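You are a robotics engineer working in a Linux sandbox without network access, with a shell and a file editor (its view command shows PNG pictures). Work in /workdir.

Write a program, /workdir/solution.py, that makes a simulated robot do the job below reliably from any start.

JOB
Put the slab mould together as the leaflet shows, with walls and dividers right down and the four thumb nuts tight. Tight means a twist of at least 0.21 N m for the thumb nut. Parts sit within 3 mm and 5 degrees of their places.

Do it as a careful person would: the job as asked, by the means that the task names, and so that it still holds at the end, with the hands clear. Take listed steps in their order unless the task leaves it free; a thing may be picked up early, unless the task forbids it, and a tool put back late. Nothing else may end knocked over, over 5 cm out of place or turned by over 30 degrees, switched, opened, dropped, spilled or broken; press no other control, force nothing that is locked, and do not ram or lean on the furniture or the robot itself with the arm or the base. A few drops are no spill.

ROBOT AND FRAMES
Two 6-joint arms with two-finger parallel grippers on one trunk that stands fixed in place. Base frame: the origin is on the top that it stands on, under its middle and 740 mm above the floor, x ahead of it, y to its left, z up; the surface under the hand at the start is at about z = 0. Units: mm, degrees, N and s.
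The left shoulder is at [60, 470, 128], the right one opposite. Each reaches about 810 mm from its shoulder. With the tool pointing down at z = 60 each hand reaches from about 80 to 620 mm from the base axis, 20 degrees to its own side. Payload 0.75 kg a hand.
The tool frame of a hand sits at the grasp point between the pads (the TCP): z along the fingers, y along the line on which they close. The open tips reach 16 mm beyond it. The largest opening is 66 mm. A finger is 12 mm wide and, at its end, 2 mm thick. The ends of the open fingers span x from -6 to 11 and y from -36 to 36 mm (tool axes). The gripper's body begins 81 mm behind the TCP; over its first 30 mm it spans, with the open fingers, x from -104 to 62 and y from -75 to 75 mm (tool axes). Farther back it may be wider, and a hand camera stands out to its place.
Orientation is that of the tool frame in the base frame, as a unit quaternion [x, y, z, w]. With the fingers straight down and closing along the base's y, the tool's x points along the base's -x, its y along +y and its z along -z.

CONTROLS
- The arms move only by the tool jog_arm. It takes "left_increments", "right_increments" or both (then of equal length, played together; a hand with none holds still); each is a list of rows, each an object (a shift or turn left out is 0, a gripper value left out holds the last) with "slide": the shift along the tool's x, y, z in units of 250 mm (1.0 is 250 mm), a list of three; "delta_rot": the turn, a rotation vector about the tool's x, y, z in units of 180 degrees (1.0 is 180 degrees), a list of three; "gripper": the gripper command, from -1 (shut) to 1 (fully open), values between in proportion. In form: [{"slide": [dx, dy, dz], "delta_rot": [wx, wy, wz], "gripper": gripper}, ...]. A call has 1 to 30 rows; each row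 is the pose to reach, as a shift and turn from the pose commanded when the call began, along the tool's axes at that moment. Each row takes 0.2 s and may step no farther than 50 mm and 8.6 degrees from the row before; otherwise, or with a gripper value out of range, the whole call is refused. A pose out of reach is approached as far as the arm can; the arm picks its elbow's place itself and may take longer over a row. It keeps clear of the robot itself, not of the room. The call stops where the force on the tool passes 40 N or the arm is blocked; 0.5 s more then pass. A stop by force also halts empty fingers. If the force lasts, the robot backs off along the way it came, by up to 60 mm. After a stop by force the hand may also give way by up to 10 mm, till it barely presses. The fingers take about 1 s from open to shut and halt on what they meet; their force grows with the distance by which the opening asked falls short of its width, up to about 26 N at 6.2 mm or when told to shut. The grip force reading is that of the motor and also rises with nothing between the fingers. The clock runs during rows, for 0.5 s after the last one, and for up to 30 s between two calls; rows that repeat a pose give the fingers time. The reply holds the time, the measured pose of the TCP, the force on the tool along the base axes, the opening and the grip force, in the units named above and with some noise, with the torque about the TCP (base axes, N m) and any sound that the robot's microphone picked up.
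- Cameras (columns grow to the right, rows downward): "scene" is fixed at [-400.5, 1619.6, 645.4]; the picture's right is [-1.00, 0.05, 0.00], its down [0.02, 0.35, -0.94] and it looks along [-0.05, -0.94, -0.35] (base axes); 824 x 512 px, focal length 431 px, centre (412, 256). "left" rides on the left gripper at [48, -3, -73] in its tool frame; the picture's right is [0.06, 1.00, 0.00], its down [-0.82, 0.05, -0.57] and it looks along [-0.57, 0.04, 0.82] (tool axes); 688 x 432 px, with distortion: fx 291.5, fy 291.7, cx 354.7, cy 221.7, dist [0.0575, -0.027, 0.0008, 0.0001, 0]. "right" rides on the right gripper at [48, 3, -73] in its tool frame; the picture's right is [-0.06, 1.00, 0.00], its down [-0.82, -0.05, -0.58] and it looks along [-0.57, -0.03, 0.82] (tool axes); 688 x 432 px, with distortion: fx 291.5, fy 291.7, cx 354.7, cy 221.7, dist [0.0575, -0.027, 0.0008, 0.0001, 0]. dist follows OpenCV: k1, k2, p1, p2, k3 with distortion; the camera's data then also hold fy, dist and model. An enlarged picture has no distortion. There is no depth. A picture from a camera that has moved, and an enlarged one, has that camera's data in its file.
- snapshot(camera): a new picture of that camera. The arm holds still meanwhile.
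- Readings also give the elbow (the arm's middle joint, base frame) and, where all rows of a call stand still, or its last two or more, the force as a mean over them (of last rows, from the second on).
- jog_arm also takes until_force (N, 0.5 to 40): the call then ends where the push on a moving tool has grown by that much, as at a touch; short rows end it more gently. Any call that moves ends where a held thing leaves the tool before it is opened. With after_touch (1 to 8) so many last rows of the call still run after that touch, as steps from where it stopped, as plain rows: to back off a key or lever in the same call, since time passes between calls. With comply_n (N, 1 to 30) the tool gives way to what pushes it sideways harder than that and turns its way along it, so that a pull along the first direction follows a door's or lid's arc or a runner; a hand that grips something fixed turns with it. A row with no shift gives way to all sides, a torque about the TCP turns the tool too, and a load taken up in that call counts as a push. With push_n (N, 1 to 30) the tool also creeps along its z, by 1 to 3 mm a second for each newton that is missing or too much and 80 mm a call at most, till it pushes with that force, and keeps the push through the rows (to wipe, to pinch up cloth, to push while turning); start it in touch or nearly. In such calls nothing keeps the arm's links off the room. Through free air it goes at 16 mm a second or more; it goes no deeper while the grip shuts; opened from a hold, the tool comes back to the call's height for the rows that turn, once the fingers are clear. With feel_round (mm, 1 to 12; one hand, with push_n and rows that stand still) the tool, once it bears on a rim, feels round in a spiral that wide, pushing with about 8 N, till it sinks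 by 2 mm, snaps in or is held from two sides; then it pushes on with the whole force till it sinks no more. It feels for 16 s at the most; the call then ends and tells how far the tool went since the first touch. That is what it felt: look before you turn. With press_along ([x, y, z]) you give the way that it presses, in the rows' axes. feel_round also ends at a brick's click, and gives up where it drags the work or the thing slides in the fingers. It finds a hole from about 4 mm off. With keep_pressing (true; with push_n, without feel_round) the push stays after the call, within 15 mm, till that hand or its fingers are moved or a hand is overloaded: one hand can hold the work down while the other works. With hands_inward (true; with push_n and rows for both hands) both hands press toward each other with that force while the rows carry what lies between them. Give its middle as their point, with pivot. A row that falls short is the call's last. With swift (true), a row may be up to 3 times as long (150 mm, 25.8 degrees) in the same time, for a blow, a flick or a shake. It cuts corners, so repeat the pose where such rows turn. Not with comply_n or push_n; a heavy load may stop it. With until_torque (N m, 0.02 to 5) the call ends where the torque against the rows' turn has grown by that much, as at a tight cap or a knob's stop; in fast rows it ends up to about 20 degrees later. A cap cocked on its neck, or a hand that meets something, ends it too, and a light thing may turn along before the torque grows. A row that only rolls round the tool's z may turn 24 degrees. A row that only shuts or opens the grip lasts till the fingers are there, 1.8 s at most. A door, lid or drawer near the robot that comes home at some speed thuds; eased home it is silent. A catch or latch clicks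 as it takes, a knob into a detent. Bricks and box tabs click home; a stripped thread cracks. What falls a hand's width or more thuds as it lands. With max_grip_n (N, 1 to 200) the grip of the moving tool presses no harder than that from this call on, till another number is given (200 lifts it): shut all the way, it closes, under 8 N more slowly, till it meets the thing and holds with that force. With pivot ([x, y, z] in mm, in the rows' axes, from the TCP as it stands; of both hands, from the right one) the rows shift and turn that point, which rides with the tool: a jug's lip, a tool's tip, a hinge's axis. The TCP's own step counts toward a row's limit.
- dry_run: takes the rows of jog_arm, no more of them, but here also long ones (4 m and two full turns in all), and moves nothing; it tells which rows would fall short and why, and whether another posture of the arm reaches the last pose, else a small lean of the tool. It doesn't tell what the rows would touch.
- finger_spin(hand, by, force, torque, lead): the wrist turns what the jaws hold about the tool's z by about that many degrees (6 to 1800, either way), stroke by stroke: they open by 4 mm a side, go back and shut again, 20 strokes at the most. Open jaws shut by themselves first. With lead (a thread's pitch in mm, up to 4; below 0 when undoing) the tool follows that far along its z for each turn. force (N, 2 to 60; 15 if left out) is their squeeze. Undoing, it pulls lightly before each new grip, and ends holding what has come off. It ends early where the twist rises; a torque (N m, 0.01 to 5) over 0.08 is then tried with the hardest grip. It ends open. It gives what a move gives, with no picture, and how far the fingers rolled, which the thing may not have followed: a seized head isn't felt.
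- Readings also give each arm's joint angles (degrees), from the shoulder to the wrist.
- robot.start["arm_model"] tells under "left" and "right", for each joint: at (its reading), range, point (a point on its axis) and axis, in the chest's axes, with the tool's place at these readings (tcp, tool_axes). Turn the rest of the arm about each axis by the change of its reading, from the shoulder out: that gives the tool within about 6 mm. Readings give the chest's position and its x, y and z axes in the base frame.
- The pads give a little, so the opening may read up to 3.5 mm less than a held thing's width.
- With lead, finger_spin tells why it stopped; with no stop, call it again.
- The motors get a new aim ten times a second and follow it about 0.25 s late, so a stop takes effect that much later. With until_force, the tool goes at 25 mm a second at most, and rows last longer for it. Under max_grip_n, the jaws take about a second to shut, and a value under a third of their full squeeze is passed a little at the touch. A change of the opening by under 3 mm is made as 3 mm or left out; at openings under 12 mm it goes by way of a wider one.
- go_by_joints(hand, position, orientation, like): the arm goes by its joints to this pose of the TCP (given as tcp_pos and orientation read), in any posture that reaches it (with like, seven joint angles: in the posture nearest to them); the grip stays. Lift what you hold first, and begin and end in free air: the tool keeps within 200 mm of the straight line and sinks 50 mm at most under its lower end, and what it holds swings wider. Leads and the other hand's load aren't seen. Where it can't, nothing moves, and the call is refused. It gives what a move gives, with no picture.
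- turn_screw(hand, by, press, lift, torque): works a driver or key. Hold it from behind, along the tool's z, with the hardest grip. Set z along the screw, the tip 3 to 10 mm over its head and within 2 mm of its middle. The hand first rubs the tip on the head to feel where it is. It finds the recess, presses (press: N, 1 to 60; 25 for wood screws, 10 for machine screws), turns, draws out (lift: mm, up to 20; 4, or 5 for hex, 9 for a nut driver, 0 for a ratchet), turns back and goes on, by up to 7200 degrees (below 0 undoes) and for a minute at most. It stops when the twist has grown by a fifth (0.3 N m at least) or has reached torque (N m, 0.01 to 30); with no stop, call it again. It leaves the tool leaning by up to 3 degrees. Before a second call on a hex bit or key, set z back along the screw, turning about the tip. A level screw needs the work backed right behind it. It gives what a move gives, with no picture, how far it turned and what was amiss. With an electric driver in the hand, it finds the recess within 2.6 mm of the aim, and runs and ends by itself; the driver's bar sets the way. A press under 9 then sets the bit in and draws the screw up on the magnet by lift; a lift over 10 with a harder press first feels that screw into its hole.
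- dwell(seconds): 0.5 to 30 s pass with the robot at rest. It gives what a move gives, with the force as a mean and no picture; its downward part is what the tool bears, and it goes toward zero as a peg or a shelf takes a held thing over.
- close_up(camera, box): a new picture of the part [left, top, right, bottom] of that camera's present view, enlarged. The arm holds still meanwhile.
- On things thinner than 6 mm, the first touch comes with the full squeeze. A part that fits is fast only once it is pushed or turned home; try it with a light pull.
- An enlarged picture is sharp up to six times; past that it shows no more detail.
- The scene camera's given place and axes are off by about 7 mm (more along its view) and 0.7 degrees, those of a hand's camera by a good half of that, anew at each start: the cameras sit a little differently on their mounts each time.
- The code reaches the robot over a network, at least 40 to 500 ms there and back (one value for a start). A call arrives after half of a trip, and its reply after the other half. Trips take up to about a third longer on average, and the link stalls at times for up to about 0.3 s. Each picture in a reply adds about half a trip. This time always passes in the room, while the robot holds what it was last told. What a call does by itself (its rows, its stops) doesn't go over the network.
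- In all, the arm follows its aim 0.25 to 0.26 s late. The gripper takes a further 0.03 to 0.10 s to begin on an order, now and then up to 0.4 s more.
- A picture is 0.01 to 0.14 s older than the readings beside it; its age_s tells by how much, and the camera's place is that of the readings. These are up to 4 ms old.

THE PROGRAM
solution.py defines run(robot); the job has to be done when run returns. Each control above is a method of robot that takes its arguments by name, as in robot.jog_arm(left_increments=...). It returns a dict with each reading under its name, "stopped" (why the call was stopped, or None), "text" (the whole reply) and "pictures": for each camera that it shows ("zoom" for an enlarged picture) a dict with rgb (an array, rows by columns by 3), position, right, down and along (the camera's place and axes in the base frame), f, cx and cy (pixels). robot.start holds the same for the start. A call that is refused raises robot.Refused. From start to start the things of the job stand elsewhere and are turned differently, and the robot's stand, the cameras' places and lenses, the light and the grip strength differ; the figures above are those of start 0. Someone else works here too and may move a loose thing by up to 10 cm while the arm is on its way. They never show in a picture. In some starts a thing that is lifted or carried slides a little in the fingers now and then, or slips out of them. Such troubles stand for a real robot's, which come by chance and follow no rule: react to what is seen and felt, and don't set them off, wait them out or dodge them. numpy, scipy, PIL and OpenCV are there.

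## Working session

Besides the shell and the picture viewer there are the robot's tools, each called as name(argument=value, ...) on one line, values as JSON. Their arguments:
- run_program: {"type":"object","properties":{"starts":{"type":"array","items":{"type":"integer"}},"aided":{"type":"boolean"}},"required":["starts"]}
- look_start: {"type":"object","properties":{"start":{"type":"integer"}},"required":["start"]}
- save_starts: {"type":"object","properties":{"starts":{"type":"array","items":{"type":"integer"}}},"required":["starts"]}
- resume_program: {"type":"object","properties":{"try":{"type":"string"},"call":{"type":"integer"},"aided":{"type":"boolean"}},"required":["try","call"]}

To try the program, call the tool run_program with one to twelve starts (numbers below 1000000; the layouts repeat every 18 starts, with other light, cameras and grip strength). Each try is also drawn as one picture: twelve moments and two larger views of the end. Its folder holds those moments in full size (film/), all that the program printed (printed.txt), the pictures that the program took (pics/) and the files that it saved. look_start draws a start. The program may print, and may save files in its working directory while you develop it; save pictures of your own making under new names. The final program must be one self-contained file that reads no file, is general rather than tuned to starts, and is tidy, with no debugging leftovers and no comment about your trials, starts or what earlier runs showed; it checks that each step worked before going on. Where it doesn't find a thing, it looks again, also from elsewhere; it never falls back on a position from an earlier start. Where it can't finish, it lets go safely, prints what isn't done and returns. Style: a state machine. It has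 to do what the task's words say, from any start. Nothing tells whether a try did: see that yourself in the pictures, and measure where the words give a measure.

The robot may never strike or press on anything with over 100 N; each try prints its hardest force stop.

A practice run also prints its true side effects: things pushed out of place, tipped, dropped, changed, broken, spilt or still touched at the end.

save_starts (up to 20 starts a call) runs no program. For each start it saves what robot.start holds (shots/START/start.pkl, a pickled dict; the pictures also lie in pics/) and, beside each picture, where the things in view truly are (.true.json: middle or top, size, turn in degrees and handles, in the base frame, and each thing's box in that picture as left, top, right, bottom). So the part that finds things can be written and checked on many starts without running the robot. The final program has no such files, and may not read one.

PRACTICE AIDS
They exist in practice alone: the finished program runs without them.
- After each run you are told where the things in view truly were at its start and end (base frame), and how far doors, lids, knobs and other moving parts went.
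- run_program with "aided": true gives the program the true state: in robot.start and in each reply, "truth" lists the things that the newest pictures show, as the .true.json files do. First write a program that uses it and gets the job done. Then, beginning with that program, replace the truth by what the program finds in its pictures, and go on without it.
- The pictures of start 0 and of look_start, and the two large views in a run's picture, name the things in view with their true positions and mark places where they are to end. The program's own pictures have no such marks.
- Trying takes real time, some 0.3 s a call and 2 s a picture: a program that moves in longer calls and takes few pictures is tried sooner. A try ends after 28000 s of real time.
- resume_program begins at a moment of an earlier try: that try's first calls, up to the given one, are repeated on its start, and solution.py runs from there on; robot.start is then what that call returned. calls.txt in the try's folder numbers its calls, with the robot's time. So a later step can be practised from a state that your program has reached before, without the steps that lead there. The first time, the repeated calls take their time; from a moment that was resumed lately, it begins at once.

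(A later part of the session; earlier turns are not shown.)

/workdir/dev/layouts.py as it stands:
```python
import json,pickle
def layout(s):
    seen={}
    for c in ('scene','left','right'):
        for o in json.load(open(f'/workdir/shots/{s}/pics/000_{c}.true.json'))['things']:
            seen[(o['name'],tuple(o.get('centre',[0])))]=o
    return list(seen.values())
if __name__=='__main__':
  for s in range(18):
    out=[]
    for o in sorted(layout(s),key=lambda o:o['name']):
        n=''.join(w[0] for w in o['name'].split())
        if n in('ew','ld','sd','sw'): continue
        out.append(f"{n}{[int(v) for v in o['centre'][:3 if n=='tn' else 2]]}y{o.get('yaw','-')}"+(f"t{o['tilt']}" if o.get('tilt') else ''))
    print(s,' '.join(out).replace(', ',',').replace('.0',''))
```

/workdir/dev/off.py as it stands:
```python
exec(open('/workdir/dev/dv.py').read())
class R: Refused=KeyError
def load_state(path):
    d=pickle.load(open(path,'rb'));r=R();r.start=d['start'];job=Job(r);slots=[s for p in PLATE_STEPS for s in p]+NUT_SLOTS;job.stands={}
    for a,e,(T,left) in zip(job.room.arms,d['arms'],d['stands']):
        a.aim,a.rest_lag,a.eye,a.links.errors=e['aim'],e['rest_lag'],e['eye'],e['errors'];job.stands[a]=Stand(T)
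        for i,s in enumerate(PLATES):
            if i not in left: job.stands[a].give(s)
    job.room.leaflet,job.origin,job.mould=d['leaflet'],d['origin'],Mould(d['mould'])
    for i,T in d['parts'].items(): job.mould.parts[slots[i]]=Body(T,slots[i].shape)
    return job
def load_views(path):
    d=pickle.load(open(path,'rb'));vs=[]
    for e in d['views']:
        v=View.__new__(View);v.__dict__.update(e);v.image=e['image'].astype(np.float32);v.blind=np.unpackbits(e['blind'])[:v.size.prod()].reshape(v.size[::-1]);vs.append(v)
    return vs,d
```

```bash
cd /workdir; cat src/j_nuts.py
```

```text
# ---------------------------------------------------------------------------- finding the nuts

def nut_axes(tilt, yaw):
    """The axes of a nut whose flat face is tilted from the top toward this heading."""
    return turn_z(yaw) @ turn_y(tilt)


def tilt_of(frame):
    return angle_between(frame[:3, 2], Z)


def rest_height(tilt):
    """How high a nut's middle lies above its lowest point."""
    return max(r * np.sin(tilt * DEG) - z * np.cos(tilt * DEG) for r, z in ((9.5, -9), (13.5, -2), (13.5, 9)))


NUT_ATTITUDES = [nut_axes(tilt, yaw) for tilt, step in ((0, 360), (20, 45), (42, 20), (58, 15), (74, 15), (90, 12),
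                                                         (112, 20), (134, 20), (156, 36), (180, 360))
                 for yaw in range(0, 360, step)]
NUT_CONFIRMED = 0.55


def disc(size):
    return cv2.getStructuringElement(cv2.MORPH_ELLIPSE, (size, size))


def dark_spots(view, centre, span):
    """The points on the table that are darker than what lies round them, the darkest first."""
    grid = np.arange(-span, span + 1, 2.0)
    points = np.stack(np.broadcast_arrays(centre[0] + grid[:, None], centre[1] + grid, 15.0), axis=2)
    pixels = view.project(points.reshape(-1, 3))
    shown = view.shows(pixels).reshape(len(grid), -1)
    level = np.log(view.colours(pixels.reshape(len(grid), -1, 2)).max(axis=2) + 10) * shown
    depth = cv2.morphologyEx(level, cv2.MORPH_BLACKHAT, disc(25)) * shown
    depth = cv2.GaussianBlur(cv2.morphologyEx(depth, cv2.MORPH_OPEN, disc(9)), (0, 0), 3.5)
    peaks = (depth == cv2.dilate(depth, disc(15))) & (depth > 0.15)
    return points[peaks][np.argsort(-depth[peaks])]


def looks_black(view, point):
    """Whether a nut's breadth round a point is colourless, and darker than what lies round it."""
    angles = np.linspace(0, 2 * np.pi, 24, endpoint=False)
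    ring = np.c_[np.cos(angles), np.sin(angles)] * view.span(point, 1)
    colours = view.colours(view.project(point) + np.multiply.outer((4, 8, 21), ring)) + 10
    inner, outer = np.median(colours[:2], axis=(0, 1)), np.median(colours[2].max(axis=1))
    return outer > 1.12 * inner.max() and inner.min() > 0.78 * inner.max()


class EdgeMaps:
    """A picture's edges round some points, sorted by their direction, for trying many outlines there."""

    DIRECTIONS = 12

    def __init__(self, view, points):
        self.view, self.middle = view, points.mean(axis=0)
        centre = view.project(self.middle)[0]
        shifts = np.clip(np.round(view.project(points) - centre), -150, 150).astype(int)
        self.reach = abs(shifts).max()
        self.shifts, half = shifts + self.reach, self.reach + int(view.span(self.middle, 34))
        self.corner = np.round(centre) - half
        grid = np.moveaxis(np.mgrid[:2 * half, :2 * half][::-1], 0, 2) + self.corner
        image, shown = view.colours(grid), view.shows(grid.reshape(-1, 2)).reshape(2 * half, -1)
        slopes = np.stack([cv2.Sobel(image, cv2.CV_32F, dx, 1 - dx) / 8 for dx in (1, 0)], axis=3)
        slopes /= np.sqrt(image.mean(axis=2) / 128 + 0.1)[..., None, None]
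        self.maps = []
        for angle in np.arange(self.DIRECTIONS) * np.pi / self.DIRECTIONS:
            u, v = np.float32([np.cos(angle), np.sin(angle)])
            across, along = (norm(slopes[..., 0] * a + slopes[..., 1] * b, axis=2) for a, b in ((u, v), (-v, u)))
            beside = [cv2.warpAffine(across, np.array([[1, 0, s * u], [0, 1, s * v]]), across.shape) for s in (1, -1)]
            strength = np.maximum(across - 1.5 * along, 0) * (across >= np.maximum(*beside))
            worth = cv2.GaussianBlur(cv2.dilate(strength ** 2 / (strength ** 2 + 16), disc(3)), (0, 0), 0.7)
            self.maps.append((worth - 0.3) * shown)

    def scores(self, axes):
        """For each of the points: how well the edges of a nut that lies there with these axes match."""
        nut, size = Body(pose(self.middle, axes), NUT), 2 * self.reach + 1
        trace = Trace(self.view, nut, [nut], 1, 3)
        if not trace.count:
            return np.zeros(len(self.shifts))
        kinds = np.round(np.arctan2(*trace.normals.T[::-1]) / np.pi * self.DIRECTIONS).astype(int) % self.DIRECTIONS
        starts = np.clip(np.round(trace.pixels - self.corner).astype(int) - self.reach, 0, len(self.maps[0]) - size)
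        total = sum(self.maps[kind][v:v + size, u:u + size] for kind, (u, v) in zip(kinds, starts))
        return cv2.dilate(total, disc(5))[self.shifts[:, 1], self.shifts[:, 0]] / self.view.span(self.middle, 1)


def match_nut(views, centre, reach, levels, attitudes):
    """The (score, pose) of the nut near a point that explains the views best."""
    grid = np.linspace(-reach, reach, int(2 * reach) + 1)
    points = np.stack(np.meshgrid(centre[0] + grid, centre[1] + grid, levels), axis=3).reshape(-1, 3)
    maps, best = [EdgeMaps(view, points) for view in views], (-np.inf, None)
    for axes in attitudes:
        scores = sum(edges.scores(axes) for edges in maps) / len(maps)
        best = max(best, (scores.max(), pose(points[scores.argmax()], axes)), key=first)
    return best


def read_nut(views, centre):
    """The pose of the nut that two views show near a point."""
    levels = np.arange(7, 28, 1.5)
    centre = match_nut(views, centre, 18, levels, NUT_ATTITUDES[::3] + NUT_ATTITUDES[-1:])[1][:3, 3]
    score, frame = match_nut(views, centre, 11, levels, NUT_ATTITUDES)
    nut = Body(frame, NUT)
    free = {view: spread_of(view.pose, 0.7, 0.01) for view in views}
    fit = Fit(views, [nut], {nut: spread_of(frame, 1.5, 6), **free}).refine((3, 2, 1.5, 1))
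    if score < 7 or fit.support(nut, least=50) < NUT_CONFIRMED:
        raise Lost("no nut is seen there")
    tilt = tilt_of(nut.pose)
    tilt = 0 if tilt < 8 else 180 if tilt > 165 else tilt
    x, y, z = nut.pose[:3, 3]
    rest = rest_height(tilt) + np.array([0, STAND_TOP])
    z = min([*rest[abs(rest - z) < 3.5], z], key=lambda level: level == z)
    return pose((x, y, z), nut_axes(tilt, heading(nut.pose[:3, 2]) if tilt % 180 else 0))


def follow_nut(view, frame, reach):
    """The pose of a nut of known attitude and height, as this view shows it."""
    score, frame = match_nut([view], frame[:3, 3], reach, [frame[2, 3]], [frame[:3, :3]])
    nut = Body(frame, NUT)
    if score < 5:
        raise Lost("the nut is not where it was")
    Fit([view], [nut], {nut: spread_of(frame, (1, 1, 0.05), 1.0)}).refine((3, 2, 1.5))
    return pose(nut.pose[:3, 3], frame[:3, :3])


# ---------------------------------------------------------------------------- handling the nuts

KNOB = np.array([0, 0, 3.5])
NUT_OPENING = 48.0
AXIAL_PINCH, LEANING_PINCH = np.array([0, 0, 12.0]), np.array([3.0, 0, 13.0])
PITCHES = (-45, -30, -15, 0, 15, 30, 40, 48)


def hand_marks():
    """Points (x, y, z, wanted clearance) on the outside of the half-open hand."""
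    rings = [((-2, 8.5), (0, 2), 16, 3), ((-6, 10.5), (1, 7), 4, 4), ((-11, 13), (2, 13), -10, 5),
             ((-24, 24), (6, 32), -45, 10), ((-22, 22), (51,), -81, 18), ((40, 62), (-4,), -66, 20),
             ((62,), (-4,), -92, 20), ((-104, -60), (6,), -97, 20), ((-104,), (6,), -135, 20)]
    return np.array([(x, side * (NUT_OPENING / 2 + y), z, room) for xs, ys, z, room in rings
                     for x in xs for y in ys for side in (1, -1)])


HAND_MARKS = hand_marks()


class NutYard:
    """One arm's side of the table: finds the nuts there, stands them upright and picks them up."""

    def __init__(self, room, mould, arm, stand):
        self.room, self.mould, self.arm, self.tray = room, mould, arm, stand.body.pose
        self.spots = np.zeros((0, 3))

    def bearing(self, point):
        return heading(point - self.arm.links.shoulder)

    def lookouts(self, hint):
        """Points to look at, each with the turn of the look: where a nut was last known to be, then all round."""
        side = self.arm.sign
        marks = [(0, -115, 90), (0, -115, -90), (0, -115, 0), (110, -150, 60), (-110, -120, -90), (0, -230, 90),
                 (0, 60, -60), (140, 60, 0), (-130, 60, -90), (0, 150, 30), (0, -115, 150)]
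        lookouts = [(apply(self.tray, (-side * x, y, 10)), side * turn) for x, y, turn in marks]
        if hint is not None:
            lookouts[:0] = [(np.r_[hint[:2], 10], side * turn) for turn in (45, -70)]
        return lookouts + [(apply(self.mould.pose, stud * (1.3, 1.6, 0.1)), 0) for stud in STUDS]

    def candidates(self, view, point):
        """The points round a point at which a view seems to show a nut, the likeliest first."""
        spots = dark_spots(view, point, 190)
        spots = spots[box_gaps(spots, self.mould.pose, MOULD_BOXES[1:]) > 0]
        spots = [spot for spot in spots if self.room.gap(np.r_[spot, 0][None]) > 10][:8]
        matches = [match_nut([view], spot, 13, [13.5, 21], NUT_ATTITUDES) for spot in spots]
        return [frame[:3, 3] for score, frame in sorted(matches, key=first, reverse=True)
                if score > 6 and looks_black(view, frame[:3, 3])]

    def search(self, hint=None):
        """The pose of the first nut that is found, or None."""
        tried = []
        for point, turn in self.lookouts(hint):
            with suppress(Trouble):
                self.room.face(self.arm, point, self.bearing(point) + turn, 64, 300, off_axis=16)
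                for place in self.candidates(self.arm.look(), point):
                    if sum(norm(place - other) < 15 for other in tried) < 2:
                        with suppress(Trouble):
                            return self.examine(place, len(tried) % 2)
                        tried.append(place)
        return None

    def examine(self, point, steep=False):
        """The pose of the nut near a point, from two sides; notes what else lies round it."""
        views, bearing = [], self.bearing(point)
        nearer = np.copysign(60, wrap(heading(-self.arm.pose[:3, 0]) - bearing))
        for turn in (nearer, -nearer):
            self.room.face(self.arm, point, bearing + turn + 30 * steep, 66 if steep else 56, 235, off_axis=16)
            views.append(self.arm.look(point + NUT.corners(30), most=2.0))
        nut = read_nut(views, point)
        spots = np.vstack([dark_spots(view, point, 130) for view in views])
        self.spots = spots[norm(spots - nut[:3, 3], axis=1) > 30]
        return nut

    def crowding(self, hand):
        """The cost of having the hand at this pose: by the arm's strain, and by how near it comes to things."""
        links = self.arm.links
        cost = links.strain(hand)
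        if not np.isfinite(cost):
            return cost
        marks, wanted, balls = apply(hand, HAND_MARKS[:, :3]), HAND_MARKS[:, 3], links.balls(hand)
        radius = norm(marks[:, :2] - links.shoulder[:2], axis=1)
        gaps = np.min([marks[:, 2], box_gaps(marks, self.tray, STAND_BOXES), box_gaps(marks, self.mould.pose, MOULD_BOXES),
                       radius - 62, np.maximum(radius - 100, marks[:, 2] - 25)], axis=0)
        outward = np.maximum(apply(inv(self.tray), marks)[:, 1] + 185, marks[:, 2] - 40)
        unsure = np.c_[norm(marks[:, None] - self.spots, axis=2) - 18, outward].min(axis=1)
        cost += 8 * np.max((1 - gaps / wanted).clip(0)) ** 2 + 2 * np.max((1 - unsure / wanted).clip(0, 1.5))
        body = np.min(box_gaps(balls[3:, :3], self.mould.pose, MOULD_BOXES) - balls[3:, 3])
        return cost + links.strain(self.room.aloft(self.arm, hand)) + max(18 - min(self.room.gap(balls), body), 0) ** 2 / 10

    def grips(self, nut, pitches, pinch):
        """The (cost, hand pose) of each way to take a nut across its knob."""
        tilt, knob = tilt_of(nut), apply(nut, KNOB)
        knob[2] = max(knob[2], nut[2, 3] - rest_height(tilt) + 7.3)
        yaws = heading(nut[:3, 2]) + np.array([0, 180]) if tilt % 180 else range(0, 360, 15)
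        for yaw, pitch in itertools.product(yaws, pitches):
            axes = hand_axes(yaw, pitch)
            hand = pose(knob - axes @ pinch, axes)
            yield self.crowding(hand) + (pitch / 60) ** 2 + (self.arm.links.joints(hand)[5] / 170) ** 2, hand

    def plan_turn(self, nut):
        """The hand's poses for taking a nut and setting it down on the tray nearer to upright."""
        places = []
        for y, yaw, pitch in itertools.product((-25, 25, 60), (90, -90), PITCHES):
            axes = self.tray[:3, :3] @ hand_axes(yaw, pitch)
            hand = pose(apply(self.tray, (0, y, STAND_TOP + 13)) - axes @ LEANING_PINCH, axes)
            places.append((self.crowding(hand) + (pitch / 60) ** 2, hand))
        plans = []
        for (cost, hand), (more, place) in itertools.product(self.grips(nut, PITCHES, LEANING_PINCH), places):
            lying = place @ inv(hand) @ nut
            tilt = tilt_of(lying)
            more += min(((tilt - rest) / 9) ** 2 + rest / 10 for rest in (0, 90, 180))
            plans.append((cost + more, hand, raised(place, STAND_TOP + rest_height(tilt) - 0.5 - lying[2, 3])))
        return self.best(plans)

    @staticmethod
    def best(plans):
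        cost, *plan = min(plans, key=first)
        if cost > 60:
            raise Trouble("there is no way to take hold of the nut")
        return plan

    def take(self, nut, hand, exact):
        """Closes in on a nut under the hand's own camera, grips it and lifts it."""
        arm, grip = self.arm, inv(hand) @ nut
        knob = apply(grip, KNOB)
        self.room.travel(arm, raised(hand, 45), NUT_OPENING)
        nut = follow_nut(arm.look(), nut, 12)
        for _ in range(3):
            hover = arm.before_dip(nut @ inv(grip), knob, 9)
            way = difference(hover @ pose(knob), arm.pose @ pose(knob))
            if norm(way[:2]) < 2.5 and -5 < way[2] < 4:
                break
            arm.line(hover, step=5)
            arm.relax()
            nut = follow_nut(arm.look(), nut, 6)
        if exact:
            arm.steer(nut @ inv(grip), knob, 5)
        arm.dip(nut @ inv(grip), knob)
        nut = follow_nut(arm.look(), nut, 6)
        arm.grip(0)
        if not arm.holds(NUT):
            arm.grip(NUT_OPENING)
            raise Lost("the nut is not between the fingers")
        arm.load = Load(NUT, inv(arm.pose) @ nut, arm.pose)
        arm.load.grip[1, 3] = 0
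        self.room.rise(arm)

    def turn(self, nut):
        """Sets a nut down on the tray, tipped toward upright; tells where."""
        arm, (hand, place) = self.arm, self.plan_turn(nut)
        self.take(nut, hand, exact=False)
        goal = place @ inv(hand) @ nut
        place = pose(goal[:3, 3] - place[:3, :3] @ arm.load.grip[:3, 3], place[:3, :3])
        self.room.travel(arm, raised(place, 25))
        if not arm.line(arm.before_dip(place, LEANING_PINCH, 9), step=5, free=False, until_force=TOUCH):
            raise Trouble("something is in the way where the nut was to be set down")
        arm.dip(place, LEANING_PINCH)
        point = (arm.pose @ arm.load.grip)[:3, 3]
        arm.grip(NUT_OPENING)
        arm.load = None
        self.room.rise(arm)
        return point

    def pick(self, nut):
        """Takes an upright nut on the axis about which the hand rolls."""
        self.take(nut, *self.best(self.grips(nut, [0], AXIAL_PINCH)), exact=True)


# ---------------------------------------------------------------------------- screwing a nut on

THREAD_TOP, THREAD_PITCH = 76.0, 1.0
TWIST_WANTED, TWIST_NEEDED = 0.33, 0.26


class NutGone(Lost):
    """A nut is no longer on its stud."""


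def roll_room(room, arm, point):
    """The upright hand's pose at a point from which it can roll farthest clockwise, and how far."""
    others, best, run = arm.partner.balls(arm.partner.park), [], []
    for roll in range(-150, 151, 10):
        hand = pose(point, hand_axes(heading(point - arm.links.shoulder) - roll))
        free = np.isfinite(arm.links.strain(hand)) and room.gap(arm.links.balls(hand), others) > 8
        run = run + [hand] if free else []
        best = max(best, run, key=len)
    if len(best) < 7:
        raise Trouble(f"the {arm.side} hand has no room at the stud")
    return best[0], 10 * len(best) - 10


class NutPlacement(Placement):
    """Sets a nut on its stud and screws it down, stroke by stroke."""

    least_support = NUT_CONFIRMED - 0.1

    def __init__(self, room, mould, arm, slot):
        hand, self.sweep = roll_room(room, arm, apply(mould.pose, slot.pose[:3, 3] + 20 * Z))
        turn = flat_pose(0, 0, 0, heading((inv(mould.pose) @ hand @ arm.load.grip)[:3, 0]))
        super().__init__(room, mould, arm, slot, turn)
        self.turned, self.first_roll, self.drags, self.twist = 0.0, None, [0.05], 0.0

    @property
    def rolled(self):
        """How far the hand is into its stroke."""
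        return (self.arm.q[5] - self.first_roll) * self.arm.links.mirror

    def stroke(self):
        """Turns the gripped nut as far as the hand has room; tells whether the twist rose on the way."""
        before = self.rolled
        free = self.arm.roll(self.sweep - before, step=8, until_torque=0.12)
        self.turned += self.rolled - before
        if free:
            self.drags.append(self.arm.torque[2])
        return not free

    def catch_thread(self):
        """Sends the watcher away and presses the nut lightly on the thread."""
        arm = self.arm
        self.room.travel(self.watcher, self.watcher.park)
        arm.relax()
        arm.dip(raised(arm.pose, -2), self.foot)
        self.part.pose, self.first_roll, arm.load = arm.pose @ arm.load.grip, arm.q[5], None

    def off_centre(self, level):
        """Rolls the open hand back; two pictures on the way tell how far the nut is from its axis."""
        arm, offsets, turns = self.arm, [], []
        for roll in (min(self.sweep, 180), 0):
            arm.roll(roll - self.rolled)
            self.part.pose = follow_nut(arm.look(), pose((*self.part.pose[:2, 3], level)), 8)
            offsets.append(complex(*self.part.pose[:2, 3] - apply(arm.pose, AXIAL_PINCH)[:2]))
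            turns.append(np.exp(-1j * self.rolled * DEG))
        offset = (offsets[0] * turns[1] - offsets[1] * turns[0]) / (turns[1] - turns[0])
        return np.array([offset.real, offset.imag])

    def regrip(self):
        """Opens, rolls back, centres the hand on the nut and grips again."""
        arm = self.arm
        arm.grip(NUT_OPENING)
        level = max(THREAD_TOP - THREAD_PITCH * self.turned / 360, WALL_TOP) + self.half_height
        offset, pinch = self.off_centre(level), apply(arm.pose, AXIAL_PINCH)
        knob, axes = np.r_[pinch[:2] + offset, level + KNOB[2]], hand_axes(heading(-arm.pose[:3, 0]))
        hand = pose(knob - axes @ AXIAL_PINCH, axes)
        too_low = knob[2] - pinch[2] > 2.5
        if too_low or norm(offset) > 4:
            arm.line(raised(hand, 10), arm.before_dip(hand, AXIAL_PINCH, 5), step=5)
        if too_low or norm(offset) > 1.5:
            arm.steer(hand, AXIAL_PINCH, self.lever, within=0.6)
        if (arm.pose - hand)[2, 3] > 1:
            arm.dip(hand, AXIAL_PINCH)
        arm.grip(23)
        if not arm.holds(NUT):
            raise Lost("the nut is not between the fingers")

    def tighten(self):
        """Twists the nut in small steps with the hardest grip, and notes the twist beyond the wrist's own drag."""
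        arm, self.twist = self.arm, 0.0
        arm.grip(0)
        for _ in range(12):
            arm.roll(2.5)
            self.twist = max(self.twist, arm.torque[2] - np.median(self.drags))
            if self.twist > TWIST_WANTED:
                break

    def inspect(self):
        """Draws the hand up and measures how far the nut stands above the wall."""
        arm, mould = self.arm, self.mould
        arm.grip(NUT_OPENING)
        stud = apply(mould.pose, self.slot.pose[:3, 3])
        for turn in (0, 50, -50):
            self.room.face(arm, stud - 15 * Z, heading(stud - arm.links.shoulder) + turn, 45, 230, off_axis=17)
            view, self.part.pose = arm.look(stud + NUT.corners(50), most=2.0), self.slot.pose
            mould.relocate(view, [self.part])
            if mould.measure([view], self.part, spread_of(self.part.pose, (0.2, 0.2, 3), 0.5), 9) > self.least_support:
                return self.miss()[0, 2] - WALL_TOP
        raise NutGone("the nut is not on its stud")

    def come_back(self, height):
        """Brings the open hand round a nut that stands this far above the wall."""
        arm, self.part.pose = self.arm, self.mould.pose @ raised(self.slot.pose, height)
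        hand, self.sweep = roll_room(self.room, arm, apply(self.part.pose, KNOB) + AXIAL_PINCH + 8 * Z)
        self.room.travel(arm, hand, NUT_OPENING)
        self.turned, self.first_roll = 360 * (THREAD_TOP - WALL_TOP - height) / THREAD_PITCH, arm.q[5]
```

```bash
cd /workdir; cat src/k_job.py dev/kin.py
```

```text
# ---------------------------------------------------------------------------- the job

PATIENCE = 8


class Job:
    """The state machine: each state is a method that does one step and returns the next state."""

    def __init__(self, robot):
        self.room, self.troubles = Room(robot), (Trouble, robot.Refused, np.linalg.LinAlgError)
        self.mould = self.origin = self.stands = None
        self.arm = self.slot = self.placement = self.yard = self.nut = self.hint = self.pending = None
        self.setbacks, self.drags, self.given_up = Counter(), 0, []

    def run(self):
        state = self.look_round
        while state:
            try:
                state = state()
            except self.troubles as trouble:
                print(f"Setback in {state.__name__}: {trouble}.")
                state = self.recover(state, trouble)

    # ------------------------------------------------------------------------ setbacks

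    def recover(self, state, trouble):
        """The state with which to go on after a setback."""
        self.setbacks[self.slot] += 1
        slipped = isinstance(trouble, Slipped)
        if slipped and self.arm and self.arm.load:
            self.hint, self.arm.load = self.arm.pose[:3, 3], None
        if self.setbacks[self.slot] > PATIENCE:
            return self.finish if self.setbacks[self.slot] > 2 * PATIENCE else self.give_up
        if isinstance(trouble, MouldMoved) and state != self.find_mould:
            self.pending = self.carry if self.arm and self.arm.load else state
            return self.find_mould
        if self.slot is None or state in (self.find_mould, self.find_stand) and not slipped:
            return state
        return self.recover_nut(state, trouble) if self.slot.shape is NUT else self.recover_plate(state, trouble)

    def patiently(self, effort, state):
        """Counts an effort against the present part; gives the state unless that was one too many."""
        self.setbacks[self.slot] += effort
        return state if self.setbacks[self.slot] <= PATIENCE else self.give_up

    def recover_plate(self, state, trouble):
        if self.arm.load:
            return self.carry
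        if state in (self.release_plate, self.check_plate, self.retake_plate):
            self.placement.stations = None
            return self.check_plate
        if isinstance(trouble, Slipped):
            if state != self.pick_plate and self.placement.over_slot():
                return self.release_plate
            self.stands[self.arm].take_back(self.slot.shape)
        return self.find_stand if isinstance(trouble, Lost) else self.pick_plate

    def recover_nut(self, state, trouble):
        if self.arm.load:
            return self.carry if state in (self.carry, self.start_nut) else self.put_nut_back
        if state in (self.find_nut, self.turn_nut, self.pick_nut, self.carry) or isinstance(trouble, NutGone):
            return self.find_nut
        return self.check_nut

    def find_mould(self):
        for arm in self.room.arms:
            self.room.travel(arm, arm.park)
        self.mould.search(self.room, next(arm for arm in self.room.arms if not arm.load))
        if self.placement:
            self.placement.stations = None
        return self.pending

    def find_stand(self):
        self.stands[self.arm].search(self.room, self.arm)
        return self.pick_plate

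    def put_nut_back(self):
        self.room.put_back(self.arm)
        return self.find_nut

    def give_up(self):
        """Lets go of the part in hand; the other nuts can still go on without one nut, but not without a plate."""
        self.given_up.append(self.slot)
        for arm in self.room.arms:
            if arm.load:
                self.room.put_back(arm)
            else:
                arm.grip(min(arm.opening + 18, FULL_OPENING))
        return self.choose if self.slot and self.slot.shape is NUT else self.finish

    # ------------------------------------------------------------------------ the base

    def look_round(self):
        self.origin, stands = survey(self.room)
        self.mould = Mould(self.origin)
        self.stands = {arm: Stand(frame) for arm, frame in stands.items()}
        return self.position_base

    def position_base(self):
        """Draws the base a little by one of its studs if it lies too far off or too near the mast."""
        obstacles = [(stand.body.pose, (62, 116)) for stand in self.stands.values()]
        obstacles.append((self.room.leaflet @ pose(100 * X), (100, 215)))
        plan = plan_drag(self.room, self.mould.pose, self.origin, obstacles)
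        if plan is None or self.drags >= 2 or self.setbacks[None] >= 4:
            return self.choose
        self.mould.drag(self.room, *plan)
        self.drags += 1
        return self.position_base

    def choose(self):
        """Takes the next part in the leaflet's order, and the arm that will set it in."""
        self.hint = None
        for pair in PLATE_STEPS:
            slots = [slot for slot in pair if slot not in self.mould.parts]
            if slots:
                shape = slots[0].shape
                arms = [arm for arm in self.room.arms if self.stands[arm].holds(shape)]
                order = min((slots, slots[::-1]), key=lambda order: sum(
                    plan_plate(self.room, arm, self.stands[arm].pose_of(shape), slot, self.mould)[0]
                    for arm, slot in zip(arms, order)))
                self.arm, self.slot = arms[0], order[0]
                return self.pick_plate
        left, right = (arm.links.shoulder for arm in self.room.arms)
        studs = {slot: apply(self.origin, slot.pose[:3, 3]) for slot in NUT_SLOTS}
        slots = sorted(NUT_SLOTS, key=lambda slot: norm(studs[slot] - left) - norm(studs[slot] - right))
        for index in (0, 3, 1, 2):
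            if slots[index] not in [*self.mould.parts, *self.given_up]:
                self.arm, self.slot = self.room.arms[index // 2], slots[index]
                return self.find_nut
        return self.finish

    # ------------------------------------------------------------------------ walls and dividers

    def pick_plate(self):
        room, arm, shape, stand = self.room, self.arm, self.slot.shape, self.stands[self.arm]
        plate = stand.pose_of(shape)
        grip, turn = self.plan_grip(plate)
        room.face(arm, plate[:3, 3] + 25 * Z, heading(-(plate @ inv(grip))[:3, 0]), 66, 220, off_axis=16)
        plate = stand.locate(arm.look(), shape, 14)
        room.travel(arm, raised(plate @ inv(grip), 50), FULL_OPENING)
        pinch_plate(arm, shape, stand.locate(arm.look(), shape, 5), grip)
        stand.give(shape)
        self.placement = Placement(room, self.mould, arm, self.slot, turn)
        room.rise(arm)
        return self.carry

    def plan_grip(self, plate):
        cost, load, turn = plan_plate(self.room, self.arm, plate, self.slot, self.mould)
        if not np.isfinite(cost):
            raise Trouble(f"the {self.slot.shape.name} or its place is out of reach")
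        return load.grip, turn

    def carry(self):
        self.placement.bring()
        return self.start_nut if self.slot.shape is NUT else self.insert_plate

    def insert_plate(self):
        for _ in range(3):
            self.placement.aim()
            if self.placement.enter() and self.placement.lower():
                return self.release_plate
        raise Trouble(f"the {self.slot.shape.name} does not go in")

    def release_plate(self):
        self.placement.let_go()
        return self.check_plate

    def check_plate(self):
        if not self.placement.seated() and not self.placement.seated():
            return self.patiently(2, self.retake_plate)
        self.mould.add(self.slot, self.placement.part)
        return self.choose

    def retake_plate(self):
        """Takes hold of a plate that stands in the mould but is not down, to set it in anew."""
        placement = self.placement
        plate = self.mould.pose @ placement.part.pose
        _, load, _ = plan_plate(self.room, self.arm, plate, self.slot, self.mould, [placement.turn])
        if load is None:
            raise Trouble(f"the {self.slot.shape.name} is out of reach")
        self.room.travel(self.arm, raised(plate @ inv(load.grip), 50))
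        pinch_plate(self.arm, self.slot.shape, plate, load.grip)
        return self.carry

    # ------------------------------------------------------------------------ nuts

    def find_nut(self):
        self.yard = NutYard(self.room, self.mould, self.arm, self.stands[self.arm])
        self.nut = self.yard.search(self.hint)
        if self.nut is None:
            print(f"The {self.arm.side} hand finds no nut.")
            return self.patiently(4, self.find_nut)
        return self.take_nut

    def take_nut(self):
        self.hint = self.nut[:3, 3]
        return self.turn_nut if tilt_of(self.nut) else self.pick_nut

    def turn_nut(self):
        self.hint = self.yard.turn(self.nut)
        self.nut = self.yard.examine(self.hint)
        return self.patiently(0.5, self.take_nut)

    def pick_nut(self):
        self.yard.pick(self.nut)
        self.placement = NutPlacement(self.room, self.mould, self.arm, self.slot)
        return self.carry

    def start_nut(self):
        for _ in range(3):
            self.placement.aim()
            if self.placement.enter():
                self.placement.catch_thread()
                return self.turn_down
        raise Trouble("the nut does not go onto its stud")

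    def turn_down(self):
        stiff = self.placement.stroke()
        return self.tighten_nut if stiff or self.placement.turned > 2300 else self.regrip_nut

    def regrip_nut(self):
        if self.placement.turned > 3000:
            raise Trouble("the nut does not get tight")
        self.placement.regrip()
        return self.turn_down

    def tighten_nut(self):
        if self.placement.rolled > self.placement.sweep - 25:
            self.placement.regrip()
        self.placement.tighten()
        return self.check_nut if self.placement.twist > TWIST_NEEDED else self.patiently(0.5, self.regrip_nut)

    def check_nut(self):
        """A nut is done if it was felt to be tight and is seen to be down; else the hand goes back to it."""
        placement = self.placement
        height = placement.inspect()
        if height < 1.5 and placement.twist > TWIST_NEEDED:
            placement.part.pose = placement.part.seat = self.slot.pose
            self.mould.parts[self.slot] = placement.part
            return self.choose
        placement.come_back(max(height, 0))
        return self.patiently(1, self.regrip_nut)

    # ------------------------------------------------------------------------ the end

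    def finish(self):
        """Takes the hands away and tells what is not done."""
        for arm in self.room.arms:
            with suppress(*self.troubles):
                self.room.travel(arm, arm.park)
        done = self.mould.parts if self.mould else {}
        missing = Counter(slot.shape.name for slot in itertools.chain(*PLATE_STEPS, NUT_SLOTS) if slot not in done)
        if missing:
            print("Not done:", ", ".join(f"{count} x {name}" for name, count in missing.items()))
        else:
            print("The mould is together and its four nuts are tight.")


def run(robot):
    Job(robot).run()
# kinematic dry run of the whole job (no vision) : python3 dev/kin.py seed_from seed_to jitter
exec(open('/workdir/dev/off.py').read());exec(open('/workdir/dev/layouts.py').read().split("if __name__")[0])
W={}
def play(self,aims,opening=None,**o):
    for a in aims[:-1][::2]+aims[-1:]:
        f=self.links.true_pose(a);b=self.links.balls(f);job=W['job']
        g=job.room.gap(b,self.partner.links.balls(self.partner.pose));W['gap']=min(W['gap'],(round(g),W['state']))
        if job.mould and job.mould.parts: W['mould']=min(W['mould'],(round((box_gaps(b[3:,:3],job.mould.pose,MOULD_BOXES)-b[3:,3]).min()),W['state']))
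        if not self.links.allows(a,0): W['lim'].add(W['state'])
    self.aim=self.q=np.array(aims[-1]);W['rows']+=len(aims)
    if opening is not None:
        job=W['job'];self.opening=max(opening,5 if job.slot is None else job.slot.shape.size[1]-1.5 if opening<25 else 0)
    return True
Arm.play=play;JOINT_PLAY*=0
Arm.look=lambda s,*a,**k:None
Arm.steer=lambda s,*a,**k:None
Stand.locate=lambda s,v,shape,sl:s.pose_of(shape)
Mould.relocate=Mould.register=lambda *a,**k:None
def locate(self,count):
    self.views(count);return True
Placement.locate=locate;Placement.sink=lambda s,l:s.arm.line(s.hand_for(l-6)) or True
follow_nut=lambda v,f,r:f
def search(self,hint=None):
    n=W['nuts'][self.arm.side].pop();p,t=self.lookouts(hint)[0];self.room.face(self.arm,p,self.bearing(p)+t,64,300,off_axis=16);W['nut']=n;return self.examine(n[:3,3])
NutYard.search=search;read_nut=lambda v,p:W['nut'];dark_spots=lambda *a:np.array([n[:3,3] for l in W['nuts'].values() for n in l]).reshape(-1,3)
_pt=NutYard.plan_turn
def plan_turn(self,nut):
    h,p=_pt(self,nut);n=p@inv(h)@nut;tl=min((0,90,180),key=lambda x:abs(x-tilt_of(n)));W['nut']=pose((*n[:2,3],12+rest_height(tl)),nut_axes(tl,heading(n[:3,2]) if tl%180 else 0));W['turns']+=1;return h,p
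NutYard.plan_turn=plan_turn
_best=NutYard.best
def best(plans): plans=list(plans);W['cost']=max(W['cost'],min(plans,key=first)[0]);return _best(plans)
NutYard.best=staticmethod(best)
def stroke(s): s.arm.roll(s.sweep-s.rolled);s.turned+=1200;W['sweep']=min(W['sweep'],s.sweep);return False
NutPlacement.stroke=stroke
def tighten(s): s.twist=1
NutPlacement.tighten=tighten;Mould.measure=lambda *a,**k:1
_pp=plan_plate
def plan_plate(*a): r=_pp(*a);W['plate']=r[0];return r
def one(seed,jit):
    s=seed%18;rng=np.random.default_rng(seed);U=lambda *a:rng.uniform(-1,1,len(a))*a*jit
    r=R();r.start=pickle.load(open(f'shots/{s}/start.pkl','rb'));job=Job(r);L=layout(s);room=job.room
    W.update(job=job,gap=(999,''),mould=(999,''),lim=set(),rows=0,turns=0,cost=0,sweep=999,nuts={'left':[],'right':[]});job.stands={}
    J=lambda f,d:flat_pose(f[0,3]+d[0],f[1,3]+d[1],0,heading(f[:3,0])+d[2])
    o=[o for o in L if o['name']=='mould base'][0];d0=U(20,12,15);job.origin=J(flat_pose(*o['centre'][:2],0,o['yaw']),d0);job.mould=Mould(job.origin)
    o=[o for o in L if 'leaflet' in o['name']][0];room.leaflet=flat_pose(o['centre'][0]+max(d0[0],0),o['centre'][1],0,o['yaw']+90)@pose(-96*X)
    for arm in room.arms:
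        arm.links.errors=rng.normal(size=17)*Linkage.ERROR_SPREAD*.8;arm.q=arm.aim=arm.links.joints(arm.park)
        st=[o for o in L if o['name']=='plate stand' and o['centre'][1]*arm.sign>0][0];f=flat_pose(*st['centre'][:2],0,st['yaw']+90+(180 if arm.sign>0 else 0));g=J(f,U(20,8,5)+(0,d0[1],0));job.stands[arm]=Stand(g)
        ns=[g@inv(f)@pose(o['centre'],nut_axes(o['tilt'],o['yaw']-90+180*rng.integers(2))) for o in L if o['name']=='thumb nut' and o['centre'][1]*arm.sign>0]
        W['nuts'][arm.side]=(ns+[g@pose((0,-90,21))]*2)[:2]
    state=job.position_base;tr=Counter();worst=0;t=time.time()
    while state and state!=job.finish:
        W['state']=state.__name__+(' '+job.slot.shape.name if job.slot else '')
        try:
            was=state;state=state()
            if was==job.pick_plate: worst=max(worst,W['plate'])
        except Trouble as e:
            tr[W['state']+': '+str(e)]+=1
            if job.slot and job.slot.shape is NUT and not job.arm.load: W['nuts'][job.arm.side].append(W['nut'])
            state=job.recover(state,e)
    print(seed,'L%d'%s,'done',len(job.mould.parts),'drag',difference(job.mould.pose,job.origin)[[0,1,5]].round(),'plate %.0f nut %.0f'%(worst,W['cost']),'turns',W['turns'],'sweep',W['sweep'],'gap',W['gap'] if W['gap'][0]<8 else '','mould',W['mould'] if W['mould'][0]<8 else '',W['lim'] or '',dict(tr) or '','%.0fs'%(time.time()-t),flush=True)
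if __name__=='__main__':
    for seed in range(int(sys.argv[1]),int(sys.argv[2])): one(seed,float(sys.argv[3]))
```

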